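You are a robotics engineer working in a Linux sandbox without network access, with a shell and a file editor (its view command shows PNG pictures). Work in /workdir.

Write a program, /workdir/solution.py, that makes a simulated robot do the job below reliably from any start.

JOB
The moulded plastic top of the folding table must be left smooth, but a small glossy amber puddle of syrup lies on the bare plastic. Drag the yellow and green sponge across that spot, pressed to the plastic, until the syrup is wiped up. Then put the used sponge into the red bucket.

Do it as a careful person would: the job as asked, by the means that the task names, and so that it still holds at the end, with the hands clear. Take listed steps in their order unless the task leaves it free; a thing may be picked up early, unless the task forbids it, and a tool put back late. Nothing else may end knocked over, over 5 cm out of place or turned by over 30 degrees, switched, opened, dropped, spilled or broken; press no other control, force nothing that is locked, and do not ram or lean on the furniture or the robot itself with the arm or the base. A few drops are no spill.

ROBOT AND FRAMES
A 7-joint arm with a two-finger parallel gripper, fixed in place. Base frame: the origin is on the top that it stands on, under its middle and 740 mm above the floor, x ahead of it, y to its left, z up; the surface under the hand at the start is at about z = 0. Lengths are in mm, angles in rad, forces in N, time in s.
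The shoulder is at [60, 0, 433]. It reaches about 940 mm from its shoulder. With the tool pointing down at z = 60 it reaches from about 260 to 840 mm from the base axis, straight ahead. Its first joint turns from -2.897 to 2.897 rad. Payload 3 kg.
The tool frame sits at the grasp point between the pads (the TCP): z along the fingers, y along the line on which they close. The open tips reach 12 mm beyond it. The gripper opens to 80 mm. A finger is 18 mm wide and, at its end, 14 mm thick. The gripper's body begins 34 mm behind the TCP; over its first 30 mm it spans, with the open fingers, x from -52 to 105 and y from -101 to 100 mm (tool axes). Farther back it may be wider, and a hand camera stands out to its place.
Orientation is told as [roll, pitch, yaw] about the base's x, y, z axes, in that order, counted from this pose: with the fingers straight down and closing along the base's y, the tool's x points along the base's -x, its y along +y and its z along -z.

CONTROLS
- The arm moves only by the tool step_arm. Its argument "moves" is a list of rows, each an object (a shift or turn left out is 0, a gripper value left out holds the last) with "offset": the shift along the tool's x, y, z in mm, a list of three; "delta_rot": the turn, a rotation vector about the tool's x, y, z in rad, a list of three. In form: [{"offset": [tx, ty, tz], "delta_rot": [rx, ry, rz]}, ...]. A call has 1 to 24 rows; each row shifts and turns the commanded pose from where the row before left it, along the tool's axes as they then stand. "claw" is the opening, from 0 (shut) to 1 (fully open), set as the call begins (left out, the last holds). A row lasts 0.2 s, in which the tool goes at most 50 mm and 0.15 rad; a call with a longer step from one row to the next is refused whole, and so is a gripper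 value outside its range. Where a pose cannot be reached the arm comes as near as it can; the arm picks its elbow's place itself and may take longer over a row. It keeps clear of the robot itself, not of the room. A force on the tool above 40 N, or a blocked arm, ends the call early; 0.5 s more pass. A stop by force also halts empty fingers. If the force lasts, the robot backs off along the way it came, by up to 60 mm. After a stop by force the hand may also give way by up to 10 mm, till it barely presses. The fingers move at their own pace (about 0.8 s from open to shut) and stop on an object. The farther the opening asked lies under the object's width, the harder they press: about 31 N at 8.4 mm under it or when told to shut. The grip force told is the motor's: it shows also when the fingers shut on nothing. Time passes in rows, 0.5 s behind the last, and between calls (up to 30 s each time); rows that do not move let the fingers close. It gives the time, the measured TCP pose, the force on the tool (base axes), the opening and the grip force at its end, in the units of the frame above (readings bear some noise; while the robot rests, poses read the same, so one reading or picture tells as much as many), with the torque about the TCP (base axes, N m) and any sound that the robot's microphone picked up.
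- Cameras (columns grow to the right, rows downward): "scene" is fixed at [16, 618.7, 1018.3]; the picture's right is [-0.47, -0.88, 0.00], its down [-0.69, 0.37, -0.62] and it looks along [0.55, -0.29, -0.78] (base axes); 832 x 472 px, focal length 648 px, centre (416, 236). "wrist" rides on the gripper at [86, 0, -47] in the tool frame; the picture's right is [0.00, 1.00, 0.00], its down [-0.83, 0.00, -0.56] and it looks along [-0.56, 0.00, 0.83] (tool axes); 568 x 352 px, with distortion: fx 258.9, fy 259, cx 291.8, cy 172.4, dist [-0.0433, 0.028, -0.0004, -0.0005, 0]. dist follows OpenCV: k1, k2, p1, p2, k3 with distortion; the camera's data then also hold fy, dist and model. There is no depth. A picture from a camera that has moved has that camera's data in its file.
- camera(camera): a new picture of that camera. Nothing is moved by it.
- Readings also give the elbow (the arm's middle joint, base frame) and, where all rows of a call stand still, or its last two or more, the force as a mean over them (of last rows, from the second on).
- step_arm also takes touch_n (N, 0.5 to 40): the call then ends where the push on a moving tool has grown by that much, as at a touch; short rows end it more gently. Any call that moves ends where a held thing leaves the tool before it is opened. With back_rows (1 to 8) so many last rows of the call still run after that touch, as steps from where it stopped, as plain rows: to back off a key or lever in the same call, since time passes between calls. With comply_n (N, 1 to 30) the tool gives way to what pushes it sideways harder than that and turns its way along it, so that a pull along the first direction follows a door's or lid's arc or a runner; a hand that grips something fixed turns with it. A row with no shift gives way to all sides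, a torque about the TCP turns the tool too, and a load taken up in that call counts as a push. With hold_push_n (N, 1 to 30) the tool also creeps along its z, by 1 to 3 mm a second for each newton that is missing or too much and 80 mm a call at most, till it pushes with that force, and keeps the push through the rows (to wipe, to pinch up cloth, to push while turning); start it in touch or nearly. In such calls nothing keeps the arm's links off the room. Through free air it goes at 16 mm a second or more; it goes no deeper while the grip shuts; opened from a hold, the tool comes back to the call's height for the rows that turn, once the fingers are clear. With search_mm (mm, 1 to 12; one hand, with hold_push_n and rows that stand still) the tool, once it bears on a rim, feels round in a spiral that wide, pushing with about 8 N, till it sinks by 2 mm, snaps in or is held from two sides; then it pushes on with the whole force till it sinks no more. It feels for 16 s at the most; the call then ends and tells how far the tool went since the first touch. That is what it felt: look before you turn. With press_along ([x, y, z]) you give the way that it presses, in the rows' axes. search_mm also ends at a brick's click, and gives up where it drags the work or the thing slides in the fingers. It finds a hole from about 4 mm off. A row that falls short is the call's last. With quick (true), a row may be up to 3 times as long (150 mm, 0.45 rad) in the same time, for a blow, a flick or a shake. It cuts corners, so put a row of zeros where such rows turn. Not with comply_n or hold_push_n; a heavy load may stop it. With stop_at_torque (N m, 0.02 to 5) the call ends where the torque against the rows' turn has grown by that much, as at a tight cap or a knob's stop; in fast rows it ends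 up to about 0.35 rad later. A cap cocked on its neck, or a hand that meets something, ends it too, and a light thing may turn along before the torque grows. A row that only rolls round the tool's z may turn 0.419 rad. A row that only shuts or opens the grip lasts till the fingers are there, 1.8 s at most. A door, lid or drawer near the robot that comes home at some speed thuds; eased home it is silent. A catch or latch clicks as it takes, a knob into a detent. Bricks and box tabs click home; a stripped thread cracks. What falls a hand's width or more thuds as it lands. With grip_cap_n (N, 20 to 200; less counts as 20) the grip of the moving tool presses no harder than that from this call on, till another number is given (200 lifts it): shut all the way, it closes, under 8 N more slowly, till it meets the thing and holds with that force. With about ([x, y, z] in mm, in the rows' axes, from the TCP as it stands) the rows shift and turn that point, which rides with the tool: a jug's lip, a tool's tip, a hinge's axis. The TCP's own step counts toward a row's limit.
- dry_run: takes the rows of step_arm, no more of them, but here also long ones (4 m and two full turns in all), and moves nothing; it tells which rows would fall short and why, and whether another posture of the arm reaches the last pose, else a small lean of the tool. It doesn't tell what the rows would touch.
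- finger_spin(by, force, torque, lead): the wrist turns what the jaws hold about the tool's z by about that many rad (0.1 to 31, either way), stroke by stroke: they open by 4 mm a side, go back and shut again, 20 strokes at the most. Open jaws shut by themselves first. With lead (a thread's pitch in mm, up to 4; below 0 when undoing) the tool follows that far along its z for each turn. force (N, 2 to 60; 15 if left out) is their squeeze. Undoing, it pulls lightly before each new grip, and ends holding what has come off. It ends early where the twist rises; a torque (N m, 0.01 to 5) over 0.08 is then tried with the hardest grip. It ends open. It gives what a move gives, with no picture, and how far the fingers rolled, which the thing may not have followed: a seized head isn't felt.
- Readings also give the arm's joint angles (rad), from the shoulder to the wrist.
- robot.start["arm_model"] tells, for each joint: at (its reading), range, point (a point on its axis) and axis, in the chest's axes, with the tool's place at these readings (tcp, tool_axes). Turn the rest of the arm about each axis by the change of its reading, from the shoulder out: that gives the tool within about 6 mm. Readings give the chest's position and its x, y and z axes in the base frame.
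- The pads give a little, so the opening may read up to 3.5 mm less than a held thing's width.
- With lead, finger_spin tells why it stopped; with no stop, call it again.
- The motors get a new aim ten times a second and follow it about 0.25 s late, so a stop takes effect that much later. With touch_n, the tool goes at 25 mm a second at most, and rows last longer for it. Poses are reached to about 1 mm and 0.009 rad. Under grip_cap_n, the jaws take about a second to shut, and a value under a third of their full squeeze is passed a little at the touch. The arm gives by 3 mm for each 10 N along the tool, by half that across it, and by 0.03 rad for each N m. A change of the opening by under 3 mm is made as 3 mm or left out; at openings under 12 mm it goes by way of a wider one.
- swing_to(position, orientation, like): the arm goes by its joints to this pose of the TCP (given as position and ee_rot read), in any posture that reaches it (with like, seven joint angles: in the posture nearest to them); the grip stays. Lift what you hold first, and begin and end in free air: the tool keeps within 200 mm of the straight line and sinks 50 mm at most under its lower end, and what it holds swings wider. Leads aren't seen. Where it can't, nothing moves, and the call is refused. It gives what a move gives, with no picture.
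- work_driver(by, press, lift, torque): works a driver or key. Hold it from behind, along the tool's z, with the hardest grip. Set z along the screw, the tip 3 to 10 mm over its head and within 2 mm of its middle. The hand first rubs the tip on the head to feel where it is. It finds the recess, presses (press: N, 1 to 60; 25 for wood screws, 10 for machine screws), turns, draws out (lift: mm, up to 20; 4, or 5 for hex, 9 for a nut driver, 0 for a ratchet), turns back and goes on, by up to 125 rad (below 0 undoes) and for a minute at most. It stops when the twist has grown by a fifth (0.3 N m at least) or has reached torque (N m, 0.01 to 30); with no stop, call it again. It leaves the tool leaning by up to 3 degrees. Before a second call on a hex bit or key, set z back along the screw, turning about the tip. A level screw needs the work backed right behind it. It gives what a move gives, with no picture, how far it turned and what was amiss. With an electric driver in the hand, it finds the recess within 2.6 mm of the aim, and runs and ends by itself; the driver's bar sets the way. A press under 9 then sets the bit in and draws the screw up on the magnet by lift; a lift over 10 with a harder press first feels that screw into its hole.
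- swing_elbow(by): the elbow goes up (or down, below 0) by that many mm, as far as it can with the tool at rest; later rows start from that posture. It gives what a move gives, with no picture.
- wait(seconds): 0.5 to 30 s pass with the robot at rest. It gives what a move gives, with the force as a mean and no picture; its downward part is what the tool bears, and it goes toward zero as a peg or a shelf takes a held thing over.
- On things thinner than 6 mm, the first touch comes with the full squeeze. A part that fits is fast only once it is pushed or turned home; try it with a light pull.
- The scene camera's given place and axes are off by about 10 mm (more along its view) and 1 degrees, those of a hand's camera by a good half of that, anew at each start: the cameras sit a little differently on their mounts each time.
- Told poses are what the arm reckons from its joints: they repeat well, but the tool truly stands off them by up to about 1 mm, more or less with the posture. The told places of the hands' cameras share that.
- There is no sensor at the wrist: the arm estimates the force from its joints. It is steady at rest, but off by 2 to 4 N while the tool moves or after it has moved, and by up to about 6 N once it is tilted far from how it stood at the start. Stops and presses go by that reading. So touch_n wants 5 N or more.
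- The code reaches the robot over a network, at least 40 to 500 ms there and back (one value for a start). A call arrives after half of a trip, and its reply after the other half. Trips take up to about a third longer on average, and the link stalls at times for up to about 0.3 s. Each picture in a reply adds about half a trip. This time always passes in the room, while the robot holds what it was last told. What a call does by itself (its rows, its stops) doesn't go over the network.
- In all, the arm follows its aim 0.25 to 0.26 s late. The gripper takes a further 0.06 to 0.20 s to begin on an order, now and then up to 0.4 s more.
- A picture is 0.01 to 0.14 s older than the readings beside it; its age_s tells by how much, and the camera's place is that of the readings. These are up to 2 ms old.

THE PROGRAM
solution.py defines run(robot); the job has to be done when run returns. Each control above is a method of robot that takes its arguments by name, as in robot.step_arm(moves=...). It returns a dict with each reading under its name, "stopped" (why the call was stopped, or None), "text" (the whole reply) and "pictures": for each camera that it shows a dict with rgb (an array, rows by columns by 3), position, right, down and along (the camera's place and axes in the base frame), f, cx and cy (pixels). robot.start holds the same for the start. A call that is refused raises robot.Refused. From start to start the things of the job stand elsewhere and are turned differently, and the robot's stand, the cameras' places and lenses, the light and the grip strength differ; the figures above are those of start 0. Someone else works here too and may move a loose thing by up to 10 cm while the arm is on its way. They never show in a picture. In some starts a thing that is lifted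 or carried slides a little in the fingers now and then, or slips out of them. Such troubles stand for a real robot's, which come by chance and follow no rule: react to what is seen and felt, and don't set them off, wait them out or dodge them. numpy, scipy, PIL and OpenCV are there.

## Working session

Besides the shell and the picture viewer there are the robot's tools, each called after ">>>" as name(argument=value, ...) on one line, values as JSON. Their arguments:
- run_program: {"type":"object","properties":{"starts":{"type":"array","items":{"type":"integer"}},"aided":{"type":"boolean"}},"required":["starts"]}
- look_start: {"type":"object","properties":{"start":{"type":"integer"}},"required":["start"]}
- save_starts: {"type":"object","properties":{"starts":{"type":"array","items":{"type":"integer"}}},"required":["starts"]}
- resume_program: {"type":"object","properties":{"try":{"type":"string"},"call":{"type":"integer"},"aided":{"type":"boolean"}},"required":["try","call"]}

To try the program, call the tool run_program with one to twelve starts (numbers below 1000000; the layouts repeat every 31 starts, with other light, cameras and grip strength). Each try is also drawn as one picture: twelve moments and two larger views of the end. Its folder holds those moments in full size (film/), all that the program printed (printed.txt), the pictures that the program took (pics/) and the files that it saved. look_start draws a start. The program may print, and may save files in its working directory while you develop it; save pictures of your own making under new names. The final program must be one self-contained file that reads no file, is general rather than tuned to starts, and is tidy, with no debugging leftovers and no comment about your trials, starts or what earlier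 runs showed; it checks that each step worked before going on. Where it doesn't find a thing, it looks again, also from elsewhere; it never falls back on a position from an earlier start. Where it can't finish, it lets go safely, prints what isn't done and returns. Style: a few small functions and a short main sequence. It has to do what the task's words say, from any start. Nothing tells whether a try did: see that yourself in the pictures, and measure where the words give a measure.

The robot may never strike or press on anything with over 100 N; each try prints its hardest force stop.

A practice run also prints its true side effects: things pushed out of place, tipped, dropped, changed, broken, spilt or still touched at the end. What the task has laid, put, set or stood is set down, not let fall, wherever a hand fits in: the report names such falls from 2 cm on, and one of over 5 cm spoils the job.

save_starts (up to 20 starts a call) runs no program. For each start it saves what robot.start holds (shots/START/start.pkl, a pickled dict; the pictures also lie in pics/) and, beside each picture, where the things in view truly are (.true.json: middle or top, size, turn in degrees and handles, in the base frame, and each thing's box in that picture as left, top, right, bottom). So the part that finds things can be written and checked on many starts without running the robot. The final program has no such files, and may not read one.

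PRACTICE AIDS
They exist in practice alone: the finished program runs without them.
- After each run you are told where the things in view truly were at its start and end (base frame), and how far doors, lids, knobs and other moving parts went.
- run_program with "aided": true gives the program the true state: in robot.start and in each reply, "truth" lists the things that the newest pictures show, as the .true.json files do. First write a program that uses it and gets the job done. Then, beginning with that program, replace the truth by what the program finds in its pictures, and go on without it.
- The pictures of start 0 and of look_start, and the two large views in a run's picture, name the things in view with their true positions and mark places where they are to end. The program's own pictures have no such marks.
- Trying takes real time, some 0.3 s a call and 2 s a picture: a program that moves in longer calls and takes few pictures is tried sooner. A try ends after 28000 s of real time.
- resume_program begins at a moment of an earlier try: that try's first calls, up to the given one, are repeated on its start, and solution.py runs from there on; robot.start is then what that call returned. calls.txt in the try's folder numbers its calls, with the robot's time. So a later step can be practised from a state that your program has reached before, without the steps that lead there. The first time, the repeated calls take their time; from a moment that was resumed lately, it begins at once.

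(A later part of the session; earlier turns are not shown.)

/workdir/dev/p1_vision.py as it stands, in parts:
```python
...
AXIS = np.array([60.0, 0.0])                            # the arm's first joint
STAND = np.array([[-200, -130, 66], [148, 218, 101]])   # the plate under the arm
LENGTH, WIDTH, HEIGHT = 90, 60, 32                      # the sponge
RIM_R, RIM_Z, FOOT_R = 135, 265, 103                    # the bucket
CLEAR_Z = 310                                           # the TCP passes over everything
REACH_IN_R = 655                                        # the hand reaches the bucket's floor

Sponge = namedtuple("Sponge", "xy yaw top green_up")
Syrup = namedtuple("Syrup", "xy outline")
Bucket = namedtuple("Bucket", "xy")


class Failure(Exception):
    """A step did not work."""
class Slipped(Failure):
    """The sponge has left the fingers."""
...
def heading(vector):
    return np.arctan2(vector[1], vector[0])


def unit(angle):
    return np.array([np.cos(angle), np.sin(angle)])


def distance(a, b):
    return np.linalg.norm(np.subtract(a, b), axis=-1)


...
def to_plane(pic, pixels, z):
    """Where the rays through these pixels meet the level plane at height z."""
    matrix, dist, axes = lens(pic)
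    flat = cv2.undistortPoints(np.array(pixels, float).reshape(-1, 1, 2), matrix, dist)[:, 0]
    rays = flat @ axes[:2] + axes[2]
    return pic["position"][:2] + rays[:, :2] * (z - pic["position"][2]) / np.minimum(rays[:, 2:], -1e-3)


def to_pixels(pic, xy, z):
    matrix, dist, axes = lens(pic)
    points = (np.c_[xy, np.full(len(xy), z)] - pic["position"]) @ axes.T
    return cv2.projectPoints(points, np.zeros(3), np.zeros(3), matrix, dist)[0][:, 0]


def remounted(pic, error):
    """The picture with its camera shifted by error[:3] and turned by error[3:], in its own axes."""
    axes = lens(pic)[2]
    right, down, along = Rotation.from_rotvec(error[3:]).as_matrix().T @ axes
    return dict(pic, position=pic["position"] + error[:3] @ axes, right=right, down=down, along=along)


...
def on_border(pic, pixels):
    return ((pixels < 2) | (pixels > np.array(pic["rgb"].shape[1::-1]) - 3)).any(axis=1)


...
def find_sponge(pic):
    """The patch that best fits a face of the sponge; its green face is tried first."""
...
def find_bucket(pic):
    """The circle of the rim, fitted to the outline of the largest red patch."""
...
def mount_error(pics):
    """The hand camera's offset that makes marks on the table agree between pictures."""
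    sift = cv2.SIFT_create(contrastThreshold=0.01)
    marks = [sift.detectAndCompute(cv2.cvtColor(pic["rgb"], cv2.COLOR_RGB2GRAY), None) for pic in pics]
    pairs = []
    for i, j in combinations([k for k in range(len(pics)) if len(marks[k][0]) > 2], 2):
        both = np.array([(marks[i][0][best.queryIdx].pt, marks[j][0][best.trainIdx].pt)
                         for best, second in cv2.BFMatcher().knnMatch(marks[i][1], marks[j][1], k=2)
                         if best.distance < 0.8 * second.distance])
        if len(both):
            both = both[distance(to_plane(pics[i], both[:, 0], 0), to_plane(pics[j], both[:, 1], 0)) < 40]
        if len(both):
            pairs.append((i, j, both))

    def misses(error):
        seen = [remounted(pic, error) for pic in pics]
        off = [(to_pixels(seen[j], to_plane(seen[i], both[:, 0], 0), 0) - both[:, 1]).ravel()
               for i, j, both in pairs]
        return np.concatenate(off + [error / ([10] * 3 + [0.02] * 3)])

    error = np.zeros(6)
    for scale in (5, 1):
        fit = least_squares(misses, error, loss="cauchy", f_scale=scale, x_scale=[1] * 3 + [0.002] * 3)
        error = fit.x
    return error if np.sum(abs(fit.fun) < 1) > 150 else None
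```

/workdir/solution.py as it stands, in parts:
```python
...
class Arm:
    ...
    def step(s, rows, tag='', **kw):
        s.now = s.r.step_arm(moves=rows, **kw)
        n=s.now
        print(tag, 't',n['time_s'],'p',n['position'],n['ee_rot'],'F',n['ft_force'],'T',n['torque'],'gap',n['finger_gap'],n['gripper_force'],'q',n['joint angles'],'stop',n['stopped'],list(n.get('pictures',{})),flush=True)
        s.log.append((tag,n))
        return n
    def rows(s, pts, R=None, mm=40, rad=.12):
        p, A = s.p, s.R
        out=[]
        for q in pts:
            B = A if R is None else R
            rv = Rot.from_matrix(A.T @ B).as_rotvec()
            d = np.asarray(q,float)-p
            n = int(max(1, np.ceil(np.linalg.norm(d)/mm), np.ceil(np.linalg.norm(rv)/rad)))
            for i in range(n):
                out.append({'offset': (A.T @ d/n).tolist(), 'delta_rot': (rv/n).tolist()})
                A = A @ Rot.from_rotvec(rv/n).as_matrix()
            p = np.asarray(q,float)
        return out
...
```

```bash
cd /workdir/dev; sed -i 's|^STAND = .*|STAND = np.array([[-200, -130], [148, 218]])            # corners of the raised plate under the arm|' p1_vision.py
cat > p2_act.py <<'E'


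def residue(pic, spot):
    """Places near the spot that are still more amber than the plastic around them."""
    grid = spot + np.mgrid[-70:71, -70:71].reshape(2, -1).T
    pixels = to_pixels(pic, grid, 0).astype(np.float32).reshape(141, 141, 2)
    rgb = cv2.GaussianBlur(cv2.remap(pic["rgb"], pixels, None, cv2.INTER_LINEAR).astype(np.float32), (0, 0), 1.5)
    amber = (np.log(rgb[..., :2].mean(axis=2) + 10) - np.log(rgb[..., 2] + 10)).ravel()
    return grid[(amber > np.median(amber) + 0.12) & (distance(grid, spot) < 52)]


def sponge_in_bucket(pic, bucket):
    """Whether enough of the bucket's floor is covered by something that is not red."""
    grid = np.mgrid[-90:91:3, -90:91:3].reshape(2, -1).T
    pixels = to_pixels(pic, bucket.xy + grid[distance(grid, 0) < 90], HEIGHT).round().astype(int)
    columns, rows = pixels[~on_border(pic, pixels)].T
    red, green, _ = cv2.GaussianBlur(pic["rgb"], (0, 0), 1.5)[rows, columns].T.astype(float)
    return 9 * np.sum(green > 0.75 * red + 1) > 1000


def from_stand(xy):
    return np.linalg.norm(np.maximum(np.maximum(STAND[0] - xy, xy - STAND[1]), 0), axis=-1)


def free_spot(pic, syrup, keep_off):
    """Bare plastic on the robot's side of the syrup, with room for the hand all round."""
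    way = unit(heading(syrup.xy - AXIS))
    back, aside = np.mgrid[-60:400:2, -200:201:2]
    grid = syrup.xy - back[..., None] * way + aside[..., None] * [-way[1], way[0]]
    pixels = to_pixels(pic, grid.reshape(-1, 2), 0).astype(np.float32).reshape(grid.shape)
    seen = cv2.remap(pic["rgb"], pixels, None, cv2.INTER_LINEAR).astype(np.float32)
    seen = np.log(cv2.GaussianBlur(seen, (0, 0), 1.5) + 10)
    seen -= np.median(seen[abs(distance(grid, syrup.xy) - 55) < 5], axis=0)
    bare = (np.ptp(seen, axis=2) < 0.14) & (abs(seen.mean(axis=2)) < 0.45)
    sponge = find_sponge(pic)
    for thing, radius in ((syrup, 45), (sponge, 75)):
        if thing:
            bare |= distance(grid, thing.xy) < radius
    bare = cv2.medianBlur(bare.astype(np.uint8), 5)
    room = 2 * cv2.distanceTransform(np.pad(bare, 1), cv2.DIST_L2, 5)[1:-1, 1:-1]
    margin = np.min([room - 55, from_stand(grid) - 120, distance(grid, syrup.xy) - 105,
                     distance(grid, keep_off) - 255], axis=0)
    return grid.reshape(-1, 2)[margin.argmax()] if margin.max() > -10 else None


# ---------------------------------------------------------------- moving

def to_polar(pose):
    """A pose as reach, bearing, z, roll, pitch and the wrist's twist, inside its range."""
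    arm = np.subtract(pose[:2], AXIS)
    twist = (pose[5] - heading(arm) + 0.75 * np.pi) % (2 * np.pi) - 0.75 * np.pi
    return np.array([np.linalg.norm(arm), heading(arm), *pose[2:5], twist])


def to_frame(polar):
    reach, bearing, z, roll, pitch, twist = polar
    turn = Rotation.from_euler("xyz", [roll, pitch, bearing + twist]) * Rotation.from_euler("y", np.pi)
    return np.array([*(AXIS + reach * unit(bearing)), z]), turn


def path_rows(poses, step):
    """Rows for step_arm that pass through the poses, going round the arm's axis."""
    rows = []
    for a, b in zip(map(to_polar, poses), map(to_polar, poses[1:])):
        change = abs(b - a)
        length = np.linalg.norm([change[0], max(a[0], b[0]) * change[1], change[2]])
        angle = abs(b[1] + b[5] - a[1] - a[5]) + change[3] + change[4]
        frames = [to_frame(p) for p in np.linspace(a, b, int(max(length / step, angle / 0.13)) + 2)]
        rows += [{"offset": turn.inv().apply(there - here).tolist(),
                  "delta_rot": (turn.inv() * next_turn).as_rotvec().tolist()}
                 for (here, turn), (there, next_turn) in zip(frames, frames[1:])]
    return rows


def at_height(pose, z):
    return [*pose[:2], z, *pose[3:]]


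class Arm:
    """The robot, its newest readings and what is known about its hand."""

    def __init__(self, robot):
        self.robot, self.now = robot, robot.start
        self.mount = np.zeros(6)
        self.has_sponge = False

    @property
    def pose(self):
        return np.array([*self.now["position"], *self.now["ee_rot"]])

    @property
    def gripping(self):
        return self.now["finger_gap"] > 3 and self.now["gripper_force"] > 2

    def move(self, *poses, step=45, **options):
        """Pass through the poses; tells why the arm stopped early, if it did."""
        rows = path_rows([self.pose, *poses], step) + [{}]
        for first in range(0, len(rows), 24):
            self.now = self.robot.step_arm(moves=rows[first:first + 24], **options)
            if self.has_sponge and not self.gripping:
                self.grip(OPEN)
                raise Slipped("the sponge slipped out of the fingers")
            if self.now["stopped"]:
                return self.now["stopped"]
        return None

    def go(self, *poses, step=45):
        """Pass through the poses in free air, and make sure that the last one is reached."""
        for _ in range(2):
            stopped = self.move(*poses, step=step)
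            if stopped:
                raise Failure(f"the arm was stopped on its way ({stopped})")
            if distance(self.pose[:3], poses[-1][:3]) < 4:
                return
            poses = poses[-1:]
        if distance(self.pose[:3], poses[-1][:3]) > 12:
            raise Failure("a place is out of the arm's reach")

    def travel(self, pose, over=CLEAR_Z):
        """Go up, across and down to a pose."""
        here = self.pose
        self.go(at_height(here, max(here[2], over)), at_height(pose, max(pose[2], over)), pose)

    def lower(self, z):
        """Go straight down to z, slowly; tells whether something was touched before."""
        return self.move(at_height(self.pose, z), step=4, touch_n=6)

    def grip(self, opening):
        self.has_sponge = False
        self.now = self.robot.step_arm(moves=[{}] * 3, claw=opening / OPEN)

    def picture(self):
        return remounted(self.robot.camera(camera="wrist")["pictures"]["wrist"], self.mount)

    def look_down(self, xy, twist=0.0, z=CLEAR_Z):
        """A picture from nearly straight above a place on the table."""
        reach, bearing = np.clip(distance(xy, AXIS), 230, 660), heading(xy - AXIS)
        self.travel([*(AXIS + reach * unit(bearing) + 45 * unit(bearing + twist)), z, 0, 0.35, bearing + twist])
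        return self.picture()

    def look_out(self, xy):
        """A picture from high up that takes in the whole rim of a bucket at that place."""
        reach, bearing = np.clip(distance(xy, AXIS) - 25, 350, 745), heading(xy - AXIS)
        self.travel([*(AXIS + reach * unit(bearing)), 440, 0, 0, bearing])
        return self.picture()


# ---------------------------------------------------------------- finding

def guesses(arm, find, last):
    """Places worth a close look: the last one known, then what wider views show."""
    if last is not None:
        yield last
    for bearing in (None, 0, 0.8, 1.6, 0.4, -0.8, -1.6):
        if bearing is not None:
            arm.travel([*(AXIS + 380 * unit(bearing)), 480, 0, 0.25, bearing])
        for pic in (arm.robot.camera(camera="scene")["pictures"]["scene"], arm.picture()):
            thing = find(pic)
            if thing:
                yield thing.xy


def locate(arm, find, name, last=None):
    """A thing as the hand camera sees it from close by."""
    look = arm.look_out if find is find_bucket else arm.look_down
    for xy in guesses(arm, find, last):
        thing = find(look(xy))
        if thing and distance(thing.xy, xy) > 45:
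            thing = find(look(thing.xy))
        if thing:
            return thing
    raise Failure(f"the {name} was not found")


def calibrate(arm, spot):
    """Measure how the hand camera sits on its mount, from several views of one spot."""
    pics = [arm.picture()]
    for twist, z in ((-1.2, CLEAR_Z), (0.4, 430), (1.7, CLEAR_Z), (2.8, 370), (-0.5, 380)):
        pics.append(arm.look_down(spot, twist, z))
        error = mount_error(pics) if len(pics) > 3 else None
        if error is not None:
            arm.mount = error
            return
    raise Failure("the hand camera could not be calibrated")


def plan_places(arm, syrup, bucket):
    """Where the bucket will be in reach, and where the sponge can wait meanwhile."""
    way = unit(heading(bucket.xy - syrup.xy))
    line = bucket.xy - np.arange(0, 500)[:, None] * way
    near = line[np.argmax(distance(line, AXIS) < REACH_IN_R)]
    for back in (200, 130):
        rest = free_spot(arm.look_down(syrup.xy - back * way, z=400), syrup, near)
        if rest is not None:
            return near, rest
    raise Failure("there is no free place to lay the sponge")


# ---------------------------------------------------------------- the sponge

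def hand_room(xy, yaw, bucket):
    """How far the upright hand stays from the stand and the bucket (0 if the wrist can't turn so)."""
    body = [(x, y) for x in (-32, 32) for y in range(-102, 103, 6)]
    camera = [(x, y) for x in range(-105, 56, 8) for y in (-30, 0, 30)]
    points = xy + np.array(body + camera) @ [unit(yaw), unit(yaw + np.pi / 2)]
    if not -1.6 < to_polar([*xy, 0, 0, 0, yaw])[5] < 3.2:
        return 0
    return min(from_stand(points).min(), distance(points, bucket.xy).min() - RIM_R - 20)


def pull_clear(arm, sponge, bucket, rest):
    """Draw the sponge out of a tight place, with the shut fingertips on its back."""
    away = unit(heading(rest - sponge.xy))
    xy = sponge.xy + 15 * away
    yaw = max(np.arange(0, 2 * np.pi, 0.1), key=lambda yaw: hand_room(xy, yaw, bucket))
    if hand_room(xy, yaw, bucket) < 4:
        raise Failure("the hand does not fit in beside the sponge")
    arm.grip(0)
    arm.travel([*xy, sponge.top + 30, 0, 0, yaw])
    arm.lower(sponge.top + 4)
    end = xy + min(90, distance(rest, sponge.xy)) * away
    arm.move([*end, arm.pose[2], 0, 0, yaw], step=8)
    arm.go(at_height(arm.pose, sponge.top + 60))
    arm.grip(OPEN)
    return end


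def take_sponge(arm, last, bucket, rest, offset=0):
    """Grip the sponge across its width, `offset` from its middle toward the camera, and lift it a little."""
    blocked = False
    for _ in range(6):
        sponge = locate(arm, find_sponge, "sponge", last)
        last, shift = sponge.xy, offset * (sponge.top < LENGTH)
        grips = [(sponge.xy - shift * unit(yaw), yaw) for yaw in (sponge.yaw, sponge.yaw + np.pi)]
        xy, yaw = max(grips, key=lambda g: min(hand_room(*g, bucket), 25) + np.cos(g[1] - heading(g[0] - AXIS)))
        if blocked or hand_room(xy, yaw, bucket) < 8:
            last, blocked = pull_clear(arm, sponge, bucket, rest), False
            continue
        arm.travel([*xy, sponge.top + 50, 0, 0, yaw])
        close = find_sponge(arm.picture())
        if not close or distance(close.xy, sponge.xy) > 7 or abs(np.sin(close.yaw - sponge.yaw)) > 0.12:
            continue
        arm.go([*(xy + (close.xy - sponge.xy) / 2), sponge.top + 20, 0, 0, yaw])
        blocked = bool(arm.lower(sponge.top - GRIP_DEPTH))
        if not blocked:
            arm.grip(SQUEEZE * (WIDTH if sponge.top == HEIGHT else HEIGHT))
            if arm.gripping:
                arm.has_sponge = True
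                arm.go(at_height(arm.pose, arm.pose[2] + LIFT), step=15)
                return sponge
            arm.grip(OPEN)
    raise Failure("the sponge could not be gripped")


def lay_sponge(arm, xy):
    """Carry the sponge low over the table, set it down and let go."""
    z = arm.pose[2]
    arm.go([*xy, *arm.pose[2:]], step=30)
    arm.lower(max(z - LIFT - 4, LOWEST_Z))
    arm.grip(OPEN)


def wipe(arm, marks, bucket, rest):
    """Drag the pressed sponge to and fro over the marks, sideways to the bucket."""
    yaw = heading(bucket.xy - marks.mean(axis=0))
    axes = np.array([unit(yaw), unit(yaw + np.pi / 2)])
    along, across = axes @ marks.T
    farthest = bucket.xy @ axes[0] - RIM_R - 70
    lanes = np.minimum((along.min() + along.max()) / 2 + np.array([0, 0, -12, -12, 12, 12]), farthest)
    sides = across.min() - WIDTH / 2, across.max() + WIDTH / 2
    z = arm.pose[2]
    arm.go([*rest, *arm.pose[2:]], [*rest, z, 0, 0, yaw], [*([lanes[0], sides[0]] @ axes), z, 0, 0, yaw], step=30)
    arm.lower(LOWEST_Z)
    for stroke, lane in enumerate(lanes):
        start, end = ([*([lane, sides[(stroke + k) % 2]] @ axes), arm.pose[2], 0, 0, yaw] for k in (0, 1))
        if arm.move(start, end, step=10, hold_push_n=WIPE_N) or arm.pose[2] < LOWEST_Z:
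            break
    arm.go(at_height(arm.pose, z), step=15)


def clean_table(arm, syrup, last, bucket, rest):
    """Wipe, lay the sponge aside and look, until no syrup shows."""
    marks = syrup.outline
    for _ in range(5):
        try:
            if not take_sponge(arm, last, bucket, rest).green_up:
                raise Failure("the sponge does not lie on its soft side")
            wipe(arm, marks, bucket, rest)
            lay_sponge(arm, rest)
        except Slipped:
            last = arm.pose[:2]
            continue
        last, marks = rest, residue(arm.look_down(syrup.xy), syrup.xy)
        if len(marks) < 6:
            return
    raise Failure("syrup is still left after wiping")


# ---------------------------------------------------------------- the bucket

def slide_bucket(arm, last, goal, way):
    """Pinch the near side of the rim and slide the bucket over the table to the goal."""
    for tries_left in (3, 2, 1, 0):
        bucket = locate(arm, find_bucket, "bucket", last)
        if distance(bucket.xy, goal) < 22:
            return bucket
        if not tries_left:
            raise Failure("the bucket could not be slid to its place")
        start, end = bucket.xy - RIM_R * unit(way), goal - RIM_R * unit(way)
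        lean = np.clip((max(distance([start, end], AXIS)) - 770) / 200, 0.12, 0.45)
        turn = [-lean, 0, way + np.pi / 2]
        arm.travel([*start, RIM_Z + 25, *turn])
        last = bucket.xy
        if not arm.lower(RIM_Z - 5):
            arm.grip(0)
            if arm.gripping:
                arm.move([*end, arm.pose[2], *turn], step=15)
                last = arm.pose[:2] + RIM_R * unit(way)
            arm.grip(OPEN)


def lower_into(arm, sponge, bucket):
    """Reach in with the hand leaning, so that the wrist clears the rim, and let go on the floor."""
    def above(bucket):
        yaw = heading(bucket.xy - AXIS)
        xy = bucket.xy - 26 * unit(yaw) - 2 * unit(yaw + np.pi / 2)
        return [*xy, RIM_Z + 45 + sponge.top, 0, LEAN_IN, yaw]

    hang = (sponge.top - GRIP_DEPTH) * np.cos(LEAN_IN) + (LENGTH / 2 + END_GRIP) * np.sin(LEAN_IN)
    arm.travel(above(bucket), over=above(bucket)[2])
    bucket = find_bucket(arm.picture()) or bucket
    arm.go(above(bucket), at_height(above(bucket), hang + 70), step=30)
    arm.move(at_height(above(bucket), hang + 3), step=4, touch_n=8)
    if arm.pose[2] < hang + 30:
        arm.grip(OPEN)
    arm.go(above(bucket), step=30)


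def put_in_bucket(arm, bucket, rest):
    """Take the sponge near one end, so that the other hangs low, and set it on the bucket's floor."""
    last = rest
    for _ in range(4):
        try:
            lower_into(arm, take_sponge(arm, last, bucket, rest, END_GRIP), bucket)
        except Slipped:
            last = arm.pose[:2]
        if sponge_in_bucket(arm.look_down(bucket.xy, z=400), bucket):
            return
    raise Failure("the sponge could not be set into the bucket")


# ---------------------------------------------------------------- the job

def first_sight(robot, find):
    things = [find(robot.start["pictures"][camera]) for camera in ("scene", "wrist")]
    return next((thing.xy for thing in things if thing), None)


def run(robot):
    arm = Arm(robot)
    spot = locate(arm, find_syrup, "syrup", first_sight(robot, find_syrup)).xy
    calibrate(arm, spot)
    syrup = locate(arm, find_syrup, "syrup", spot)
    home = locate(arm, find_bucket, "bucket", first_sight(robot, find_bucket))
    near, rest = plan_places(arm, syrup, home)
    clean_table(arm, syrup, first_sight(robot, find_sponge), home, rest)
    way = heading(home.xy - syrup.xy)
    bucket = slide_bucket(arm, home.xy, near, way)
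    put_in_bucket(arm, bucket, rest)
    slide_bucket(arm, bucket.xy, home.xy, way)
E
python3 - <<'E'
s=open('p1_vision.py').read()
s=s.replace('''REACH_IN_R = 655                                        # the hand reaches the bucket's floor
''','''REACH_IN_R = 655                                        # the hand reaches the bucket's floor
LEAN_IN = 0.42                                          # the hand's pitch inside the bucket
OPEN, SQUEEZE = 80, 0.6                                 # finger gap; its share of the sponge's width
GRIP_DEPTH, END_GRIP, LIFT = 5, 25, 22                  # below the sponge's top; off its middle; to carry it
LOWEST_Z, WIPE_N = 16, 8                                # the fingertips stay off the table; push to wipe
''')
open('p1_vision.py','w').write(s)
E
cat > p3_debug.py <<'E'


# ======== DEBUG (development only)
import pickle as _pk
np.set_printoptions(suppress=True, linewidth=250, precision=2)
_LOG = []
class _Spy:
    def __init__(s, r): s.r = r; s.start = r.start; s.Refused = r.Refused; s.n = 0
    def __getattr__(s, name):
        def call(**kw):
            n = getattr(s.r, name)(**kw); s.n += 1
            o = {k: v for k, v in kw.items() if k != 'moves'}
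            if name == 'camera':
                _LOG.append((s.n, n['pictures'][kw['camera']], n.get('truth')))
                tr = ['%s %s y%s t%s' % (t['name'], t['centre'], t.get('yaw'), t.get('tilt')) for t in n.get('truth') or [] if t['name'] in ('sponge', 'bucket')]
                print('  #%d pic[%d]' % (s.n, len(_LOG) - 1), kw['camera'], *tr)
            elif 'position' in n:
                heard = [l for l in n['text'].split('\n') if l.startswith('heard')]
                print('  #%d t%.0f %dr' % (s.n, n['time_s'], len(kw.get('moves', []))), o or '', n['position'], n['ee_rot'], 'F', n['ft_force'], 'gap', n['finger_gap'], n['gripper_force'], 'q', np.array(n['joint angles'])[[2, 4, 6]], (n['stopped'] or '')[:90], *heard)
            return n
        return call
def _wrap(name):
    f = globals()[name]
    def g(*a, **k):
        if a and isinstance(a[0], Arm): print('>', name)
        r = f(*a, **k)
        if name == 'residue': print('=', name, len(r))
        elif name == 'find_syrup': print('=', name, r and r.xy)
        elif name == 'mount_error': print('=', name, None if r is None else (r[:3], np.degrees(r[3:])))
        elif r is not None or name.startswith('find'): print('=', name, r) if name != 'locate' else 0
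        return r
    globals()[name] = g
for _n in 'find_syrup find_sponge find_bucket mount_error residue sponge_in_bucket plan_places pull_clear take_sponge lay_sponge wipe slide_bucket lower_into'.split(): _wrap(_n)
_run = run
def run(robot):
    try: _run(_Spy(robot))
    finally:
        _pk.dump(_LOG, open('log.pkl', 'wb'))
        print('.\n' * 1 + ' ' * 3500 + 'end')
E
cat p1_vision.py p2_act.py p3_debug.py > ../solution.py; python3 -c "import sys; sys.path.insert(0,'..'); import solution"
```

```text
(no output)
```

>>> run_program(starts=[0], aided=true)

```text
start 0: the program ran to its end; ended at 152 s after 72 calls; force stops 0; side effects: none; picture: runs/007_start0/film.png
truly, at the start (base frame, mm): sponge middle [343.0, 241.0, 16.0]; bucket middle [627.0, 666.0, 133.0], turned -131.0 degrees; detergent bottle cap middle [453.0, -42.0, 174.0], turned -135.0 degrees; softener bottle cap middle [523.0, -113.0, 174.0], turned -135.0 degrees; detergent bottle middle [453.0, -42.0, 89.0], turned -135.0 degrees
truly, at the end (base frame, mm): sponge middle [620.0, 631.0, 20.0]; bucket middle [635.0, 650.0, 133.0], turned -140.0 degrees; bucket handle middle [549.0, 751.0, 238.0], turned to 93.0 degrees (shut 93.0, open -93.0)
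truly, parts that move: bucket handle turns from 93 (shut) to -93 (open) degrees: 93 at the start, 93 to 93 on the way, 93 at the end
                                                                                                                                                                                                                                                                                                                                                                                                                                                                                                                                                                                                                                                                                                                                                                                                                                                                                                                                                                                                                                                                                                                                                                                                                                                                                                                                                                                                                                                                                                                                                                                                                                                                                                                                                                                                                                                                                                                                                                                                                                                                                                                                                                                                                                                                                                                                                          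                                                                                                                                                                                                                                      end
```

```bash
cd /workdir; ls; ls runs/007_start0 runs/007_start0/*/ | head -80; cat dev/p1_vision.py
```

```text
dev
pics
runs
shots
solution.py
start0
runs/007_start0:
calls.txt
film
film.png
log.pkl
pics
printed.txt
solution.py

runs/007_start0/film/:
00_0s.png
01_15s.png
02_28s.png
03_41s.png
04_54s.png
05_68s.png
06_80s.png
07_93s.png
08_106s.png
09_120s.png
10_138s.png
11_152s.png

runs/007_start0/pics/:
000_scene.json
000_scene.png
000_wrist.json
000_wrist.png
002_wrist.json
002_wrist.png
003_wrist.json
003_wrist.png
006_wrist.json
006_wrist.png
008_wrist.json
008_wrist.png
011_wrist.json
011_wrist.png
013_wrist.json
013_wrist.png
016_wrist.json
016_wrist.png
018_wrist.json
018_wrist.png
021_wrist.json
021_wrist.png
023_wrist.json
023_wrist.png
049_wrist.json
049_wrist.png
052_wrist.json
052_wrist.png
062_wrist.json
062_wrist.png
064_wrist.json
064_wrist.png
067_wrist.json
067_wrist.png
074_wrist.json
074_wrist.png
082_wrist.json
082_wrist.png
084_wrist.json
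084_wrist.png
093_wrist.json
093_wrist.png
"""Wipe the syrup off the table with the sponge, then set the sponge down in the bucket.

The hand cannot reach the floor of a bucket that stands far off, so the bucket is slid
nearer by its rim for that step and slid back afterwards.

Lengths are in mm, angles in rad. A pose is [x, y, z, roll, pitch, yaw] of the TCP; at
yaw 0 the hand camera is on the base's -x side, and a positive pitch raises it.
"""
from collections import namedtuple
from itertools import combinations, product

import cv2
import numpy as np
from scipy.optimize import least_squares
from scipy.spatial.transform import Rotation

AXIS = np.array([60.0, 0.0])                            # the arm's first joint
STAND = np.array([[-200, -130], [148, 218]])            # corners of the raised plate under the arm
LENGTH, WIDTH, HEIGHT = 90, 60, 32                      # the sponge
RIM_R, RIM_Z, FOOT_R = 135, 265, 103                    # the bucket
CLEAR_Z = 310                                           # the TCP passes over everything
REACH_IN_R = 655                                        # the hand reaches the bucket's floor
LEAN_IN = 0.42                                          # the hand's pitch inside the bucket
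OPEN, SQUEEZE = 80, 0.6                                 # finger gap; its share of the sponge's width
GRIP_DEPTH, END_GRIP, LIFT = 5, 25, 22                  # below the sponge's top; off its middle; to carry it
LOWEST_Z, WIPE_N = 16, 8                                # the fingertips stay off the table; push to wipe

Sponge = namedtuple("Sponge", "xy yaw top green_up")
Syrup = namedtuple("Syrup", "xy outline")
Bucket = namedtuple("Bucket", "xy")


class Failure(Exception):
    """A step did not work."""


class Slipped(Failure):
    """The sponge has left the fingers."""


# ---------------------------------------------------------------- geometry

def heading(vector):
    return np.arctan2(vector[1], vector[0])


def unit(angle):
    return np.array([np.cos(angle), np.sin(angle)])


def distance(a, b):
    return np.linalg.norm(np.subtract(a, b), axis=-1)


def lens(pic):
    matrix = np.array([[pic["f"], 0, pic["cx"]], [0, pic.get("fy", pic["f"]), pic["cy"]], [0, 0, 1]])
    axes = np.array([pic["right"], pic["down"], pic["along"]])
    return matrix, np.array(pic.get("dist", np.zeros(5)), float), axes


def to_plane(pic, pixels, z):
    """Where the rays through these pixels meet the level plane at height z."""
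    matrix, dist, axes = lens(pic)
    flat = cv2.undistortPoints(np.array(pixels, float).reshape(-1, 1, 2), matrix, dist)[:, 0]
    rays = flat @ axes[:2] + axes[2]
    return pic["position"][:2] + rays[:, :2] * (z - pic["position"][2]) / np.minimum(rays[:, 2:], -1e-3)


def to_pixels(pic, xy, z):
    matrix, dist, axes = lens(pic)
    points = (np.c_[xy, np.full(len(xy), z)] - pic["position"]) @ axes.T
    return cv2.projectPoints(points, np.zeros(3), np.zeros(3), matrix, dist)[0][:, 0]


def remounted(pic, error):
    """The picture with its camera shifted by error[:3] and turned by error[3:], in its own axes."""
    axes = lens(pic)[2]
    right, down, along = Rotation.from_rotvec(error[3:]).as_matrix().T @ axes
    return dict(pic, position=pic["position"] + error[:3] @ axes, right=right, down=down, along=along)


# ---------------------------------------------------------------- seeing

def colours(pic):
    """Hue (degrees), saturation and value of a picture."""
    rgb = cv2.GaussianBlur(pic["rgb"].astype(np.float32) / 255, (0, 0), 0.8)
    return cv2.split(cv2.cvtColor(rgb, cv2.COLOR_RGB2HSV))


def blobs(mask, least=60):
    """Each patch of a mask: its outline in pixels, its inside and a ring around it."""
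    for outline in cv2.findContours(mask.astype(np.uint8), cv2.RETR_EXTERNAL, cv2.CHAIN_APPROX_NONE)[0]:
        if cv2.contourArea(outline) >= least:
            inside = cv2.drawContours(np.zeros(mask.shape, np.uint8), [outline], 0, 1, -1)
            ring = cv2.dilate(inside, np.ones((17, 17))) > cv2.dilate(inside, np.ones((7, 7)))
            yield outline[:, 0], inside > 0, ring


def on_border(pic, pixels):
    return ((pixels < 2) | (pixels > np.array(pic["rgb"].shape[1::-1]) - 3)).any(axis=1)


def find_syrup(pic):
    """The largest small, rounded amber patch that has bare plastic all around it."""
    hue, sat, val = colours(pic)
    found = []
    for pixels, _, ring in blobs((hue > 38) & (hue < 65) & (sat > 0.4)):
        outline = to_plane(pic, pixels, 0).astype(np.float32)
        shape = cv2.moments(outline)
        area, bare = shape["m00"], np.mean((sat[ring] < 0.25) & (val[ring] > 0.35))
        if 700 < area < 4200 and area > 0.8 * cv2.contourArea(cv2.convexHull(outline)) and bare > 0.9:
            xy = np.array([shape["m10"], shape["m01"]]) / area
            if distance(xy, AXIS) < 780 and not on_border(pic, pixels).any():
                found.append((area, Syrup(xy, outline)))
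    return max(found, key=lambda f: f[0])[1] if found else None


def find_sponge(pic):
    """The patch that best fits a face of the sponge; its green face is tried first."""
    hue, sat, val = colours(pic)
    green = (hue > 100) & (hue < 175) & (sat > 0.35)
    whole = (hue > 42) & (hue < 175) & (sat > 0.35)
    for mask, faces in ((green, [(LENGTH, WIDTH, HEIGHT)]),
                        (whole, [(LENGTH, WIDTH, HEIGHT), (LENGTH, HEIGHT, WIDTH), (WIDTH, HEIGHT, LENGTH)])):
        found = []
        for (pixels, inside, ring), (length, width, top) in product(list(blobs(mask, 150)), faces):
            outline = to_plane(pic, pixels, top - 3).astype(np.float32)
            xy, sides, degrees = cv2.minAreaRect(outline)
            misfit = max(abs(max(sides) / length - 1), abs(min(sides) / width - 1),
                         1 - cv2.contourArea(outline) / (sides[0] * sides[1] + 1))
            dark = np.median(val[inside]) < 0.5 * np.percentile(val[ring], 75)
            if (misfit < 0.25 and (dark or mask is whole) and mask[inside].mean() > 0.93
                    and distance(xy, AXIS) < 800 and not on_border(pic, pixels).any()):
                yaw = np.radians(degrees) + (sides[0] < sides[1]) * np.pi / 2
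                found.append((misfit, Sponge(np.array(xy), yaw, top, mask is green)))
        if found:
            return min(found, key=lambda f: f[0])[1]
    return None


def find_bucket(pic):
    """The circle of the rim, fitted to the outline of the largest red patch."""
    hue, sat, _ = colours(pic)
    patches = list(blobs(((hue > 338) | (hue < 12)) & (sat > 0.45), 3000))
    if not patches:
        return None
    pixels, inside, _ = max(patches, key=lambda patch: patch[1].sum())
    edge = to_plane(pic, pixels[~on_border(pic, pixels)], RIM_Z - 2)
    start = to_plane(pic, np.argwhere(inside).mean(axis=0)[::-1], 0.7 * RIM_Z)[0]
    trials = start + np.mgrid[-120:121:6, -120:121:6].reshape(2, -1).T
    xy = trials[np.argmax((abs(distance(trials[:, None], edge[::3]) - RIM_R) < 5).sum(axis=1))]
    xy = least_squares(lambda c: distance(edge, c) - RIM_R, xy, loss="arctan", f_scale=3).x
    on_rim = edge[abs(distance(edge, xy) - RIM_R) < 5] - xy
    sectors = np.unique(np.floor(np.degrees(heading(on_rim.T)) / 10))
    return Bucket(xy) if len(sectors) >= 14 and distance(xy, AXIS) < 1150 else None


def mount_error(pics):
    """The hand camera's offset that makes marks on the table agree between pictures."""
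    sift = cv2.SIFT_create(contrastThreshold=0.01)
    marks = [sift.detectAndCompute(cv2.cvtColor(pic["rgb"], cv2.COLOR_RGB2GRAY), None) for pic in pics]
    pairs = []
    for i, j in combinations([k for k in range(len(pics)) if len(marks[k][0]) > 2], 2):
        both = np.array([(marks[i][0][best.queryIdx].pt, marks[j][0][best.trainIdx].pt)
                         for best, second in cv2.BFMatcher().knnMatch(marks[i][1], marks[j][1], k=2)
                         if best.distance < 0.8 * second.distance])
        if len(both):
            both = both[distance(to_plane(pics[i], both[:, 0], 0), to_plane(pics[j], both[:, 1], 0)) < 40]
        if len(both):
            pairs.append((i, j, both))

    def misses(error):
        seen = [remounted(pic, error) for pic in pics]
        off = [(to_pixels(seen[j], to_plane(seen[i], both[:, 0], 0), 0) - both[:, 1]).ravel()
               for i, j, both in pairs]
        return np.concatenate(off + [error / ([10] * 3 + [0.02] * 3)])

    error = np.zeros(6)
    for scale in (5, 1):
        fit = least_squares(misses, error, loss="cauchy", f_scale=scale, x_scale=[1] * 3 + [0.002] * 3)
        error = fit.x
    return error if np.sum(abs(fit.fun) < 1) > 150 else None
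```

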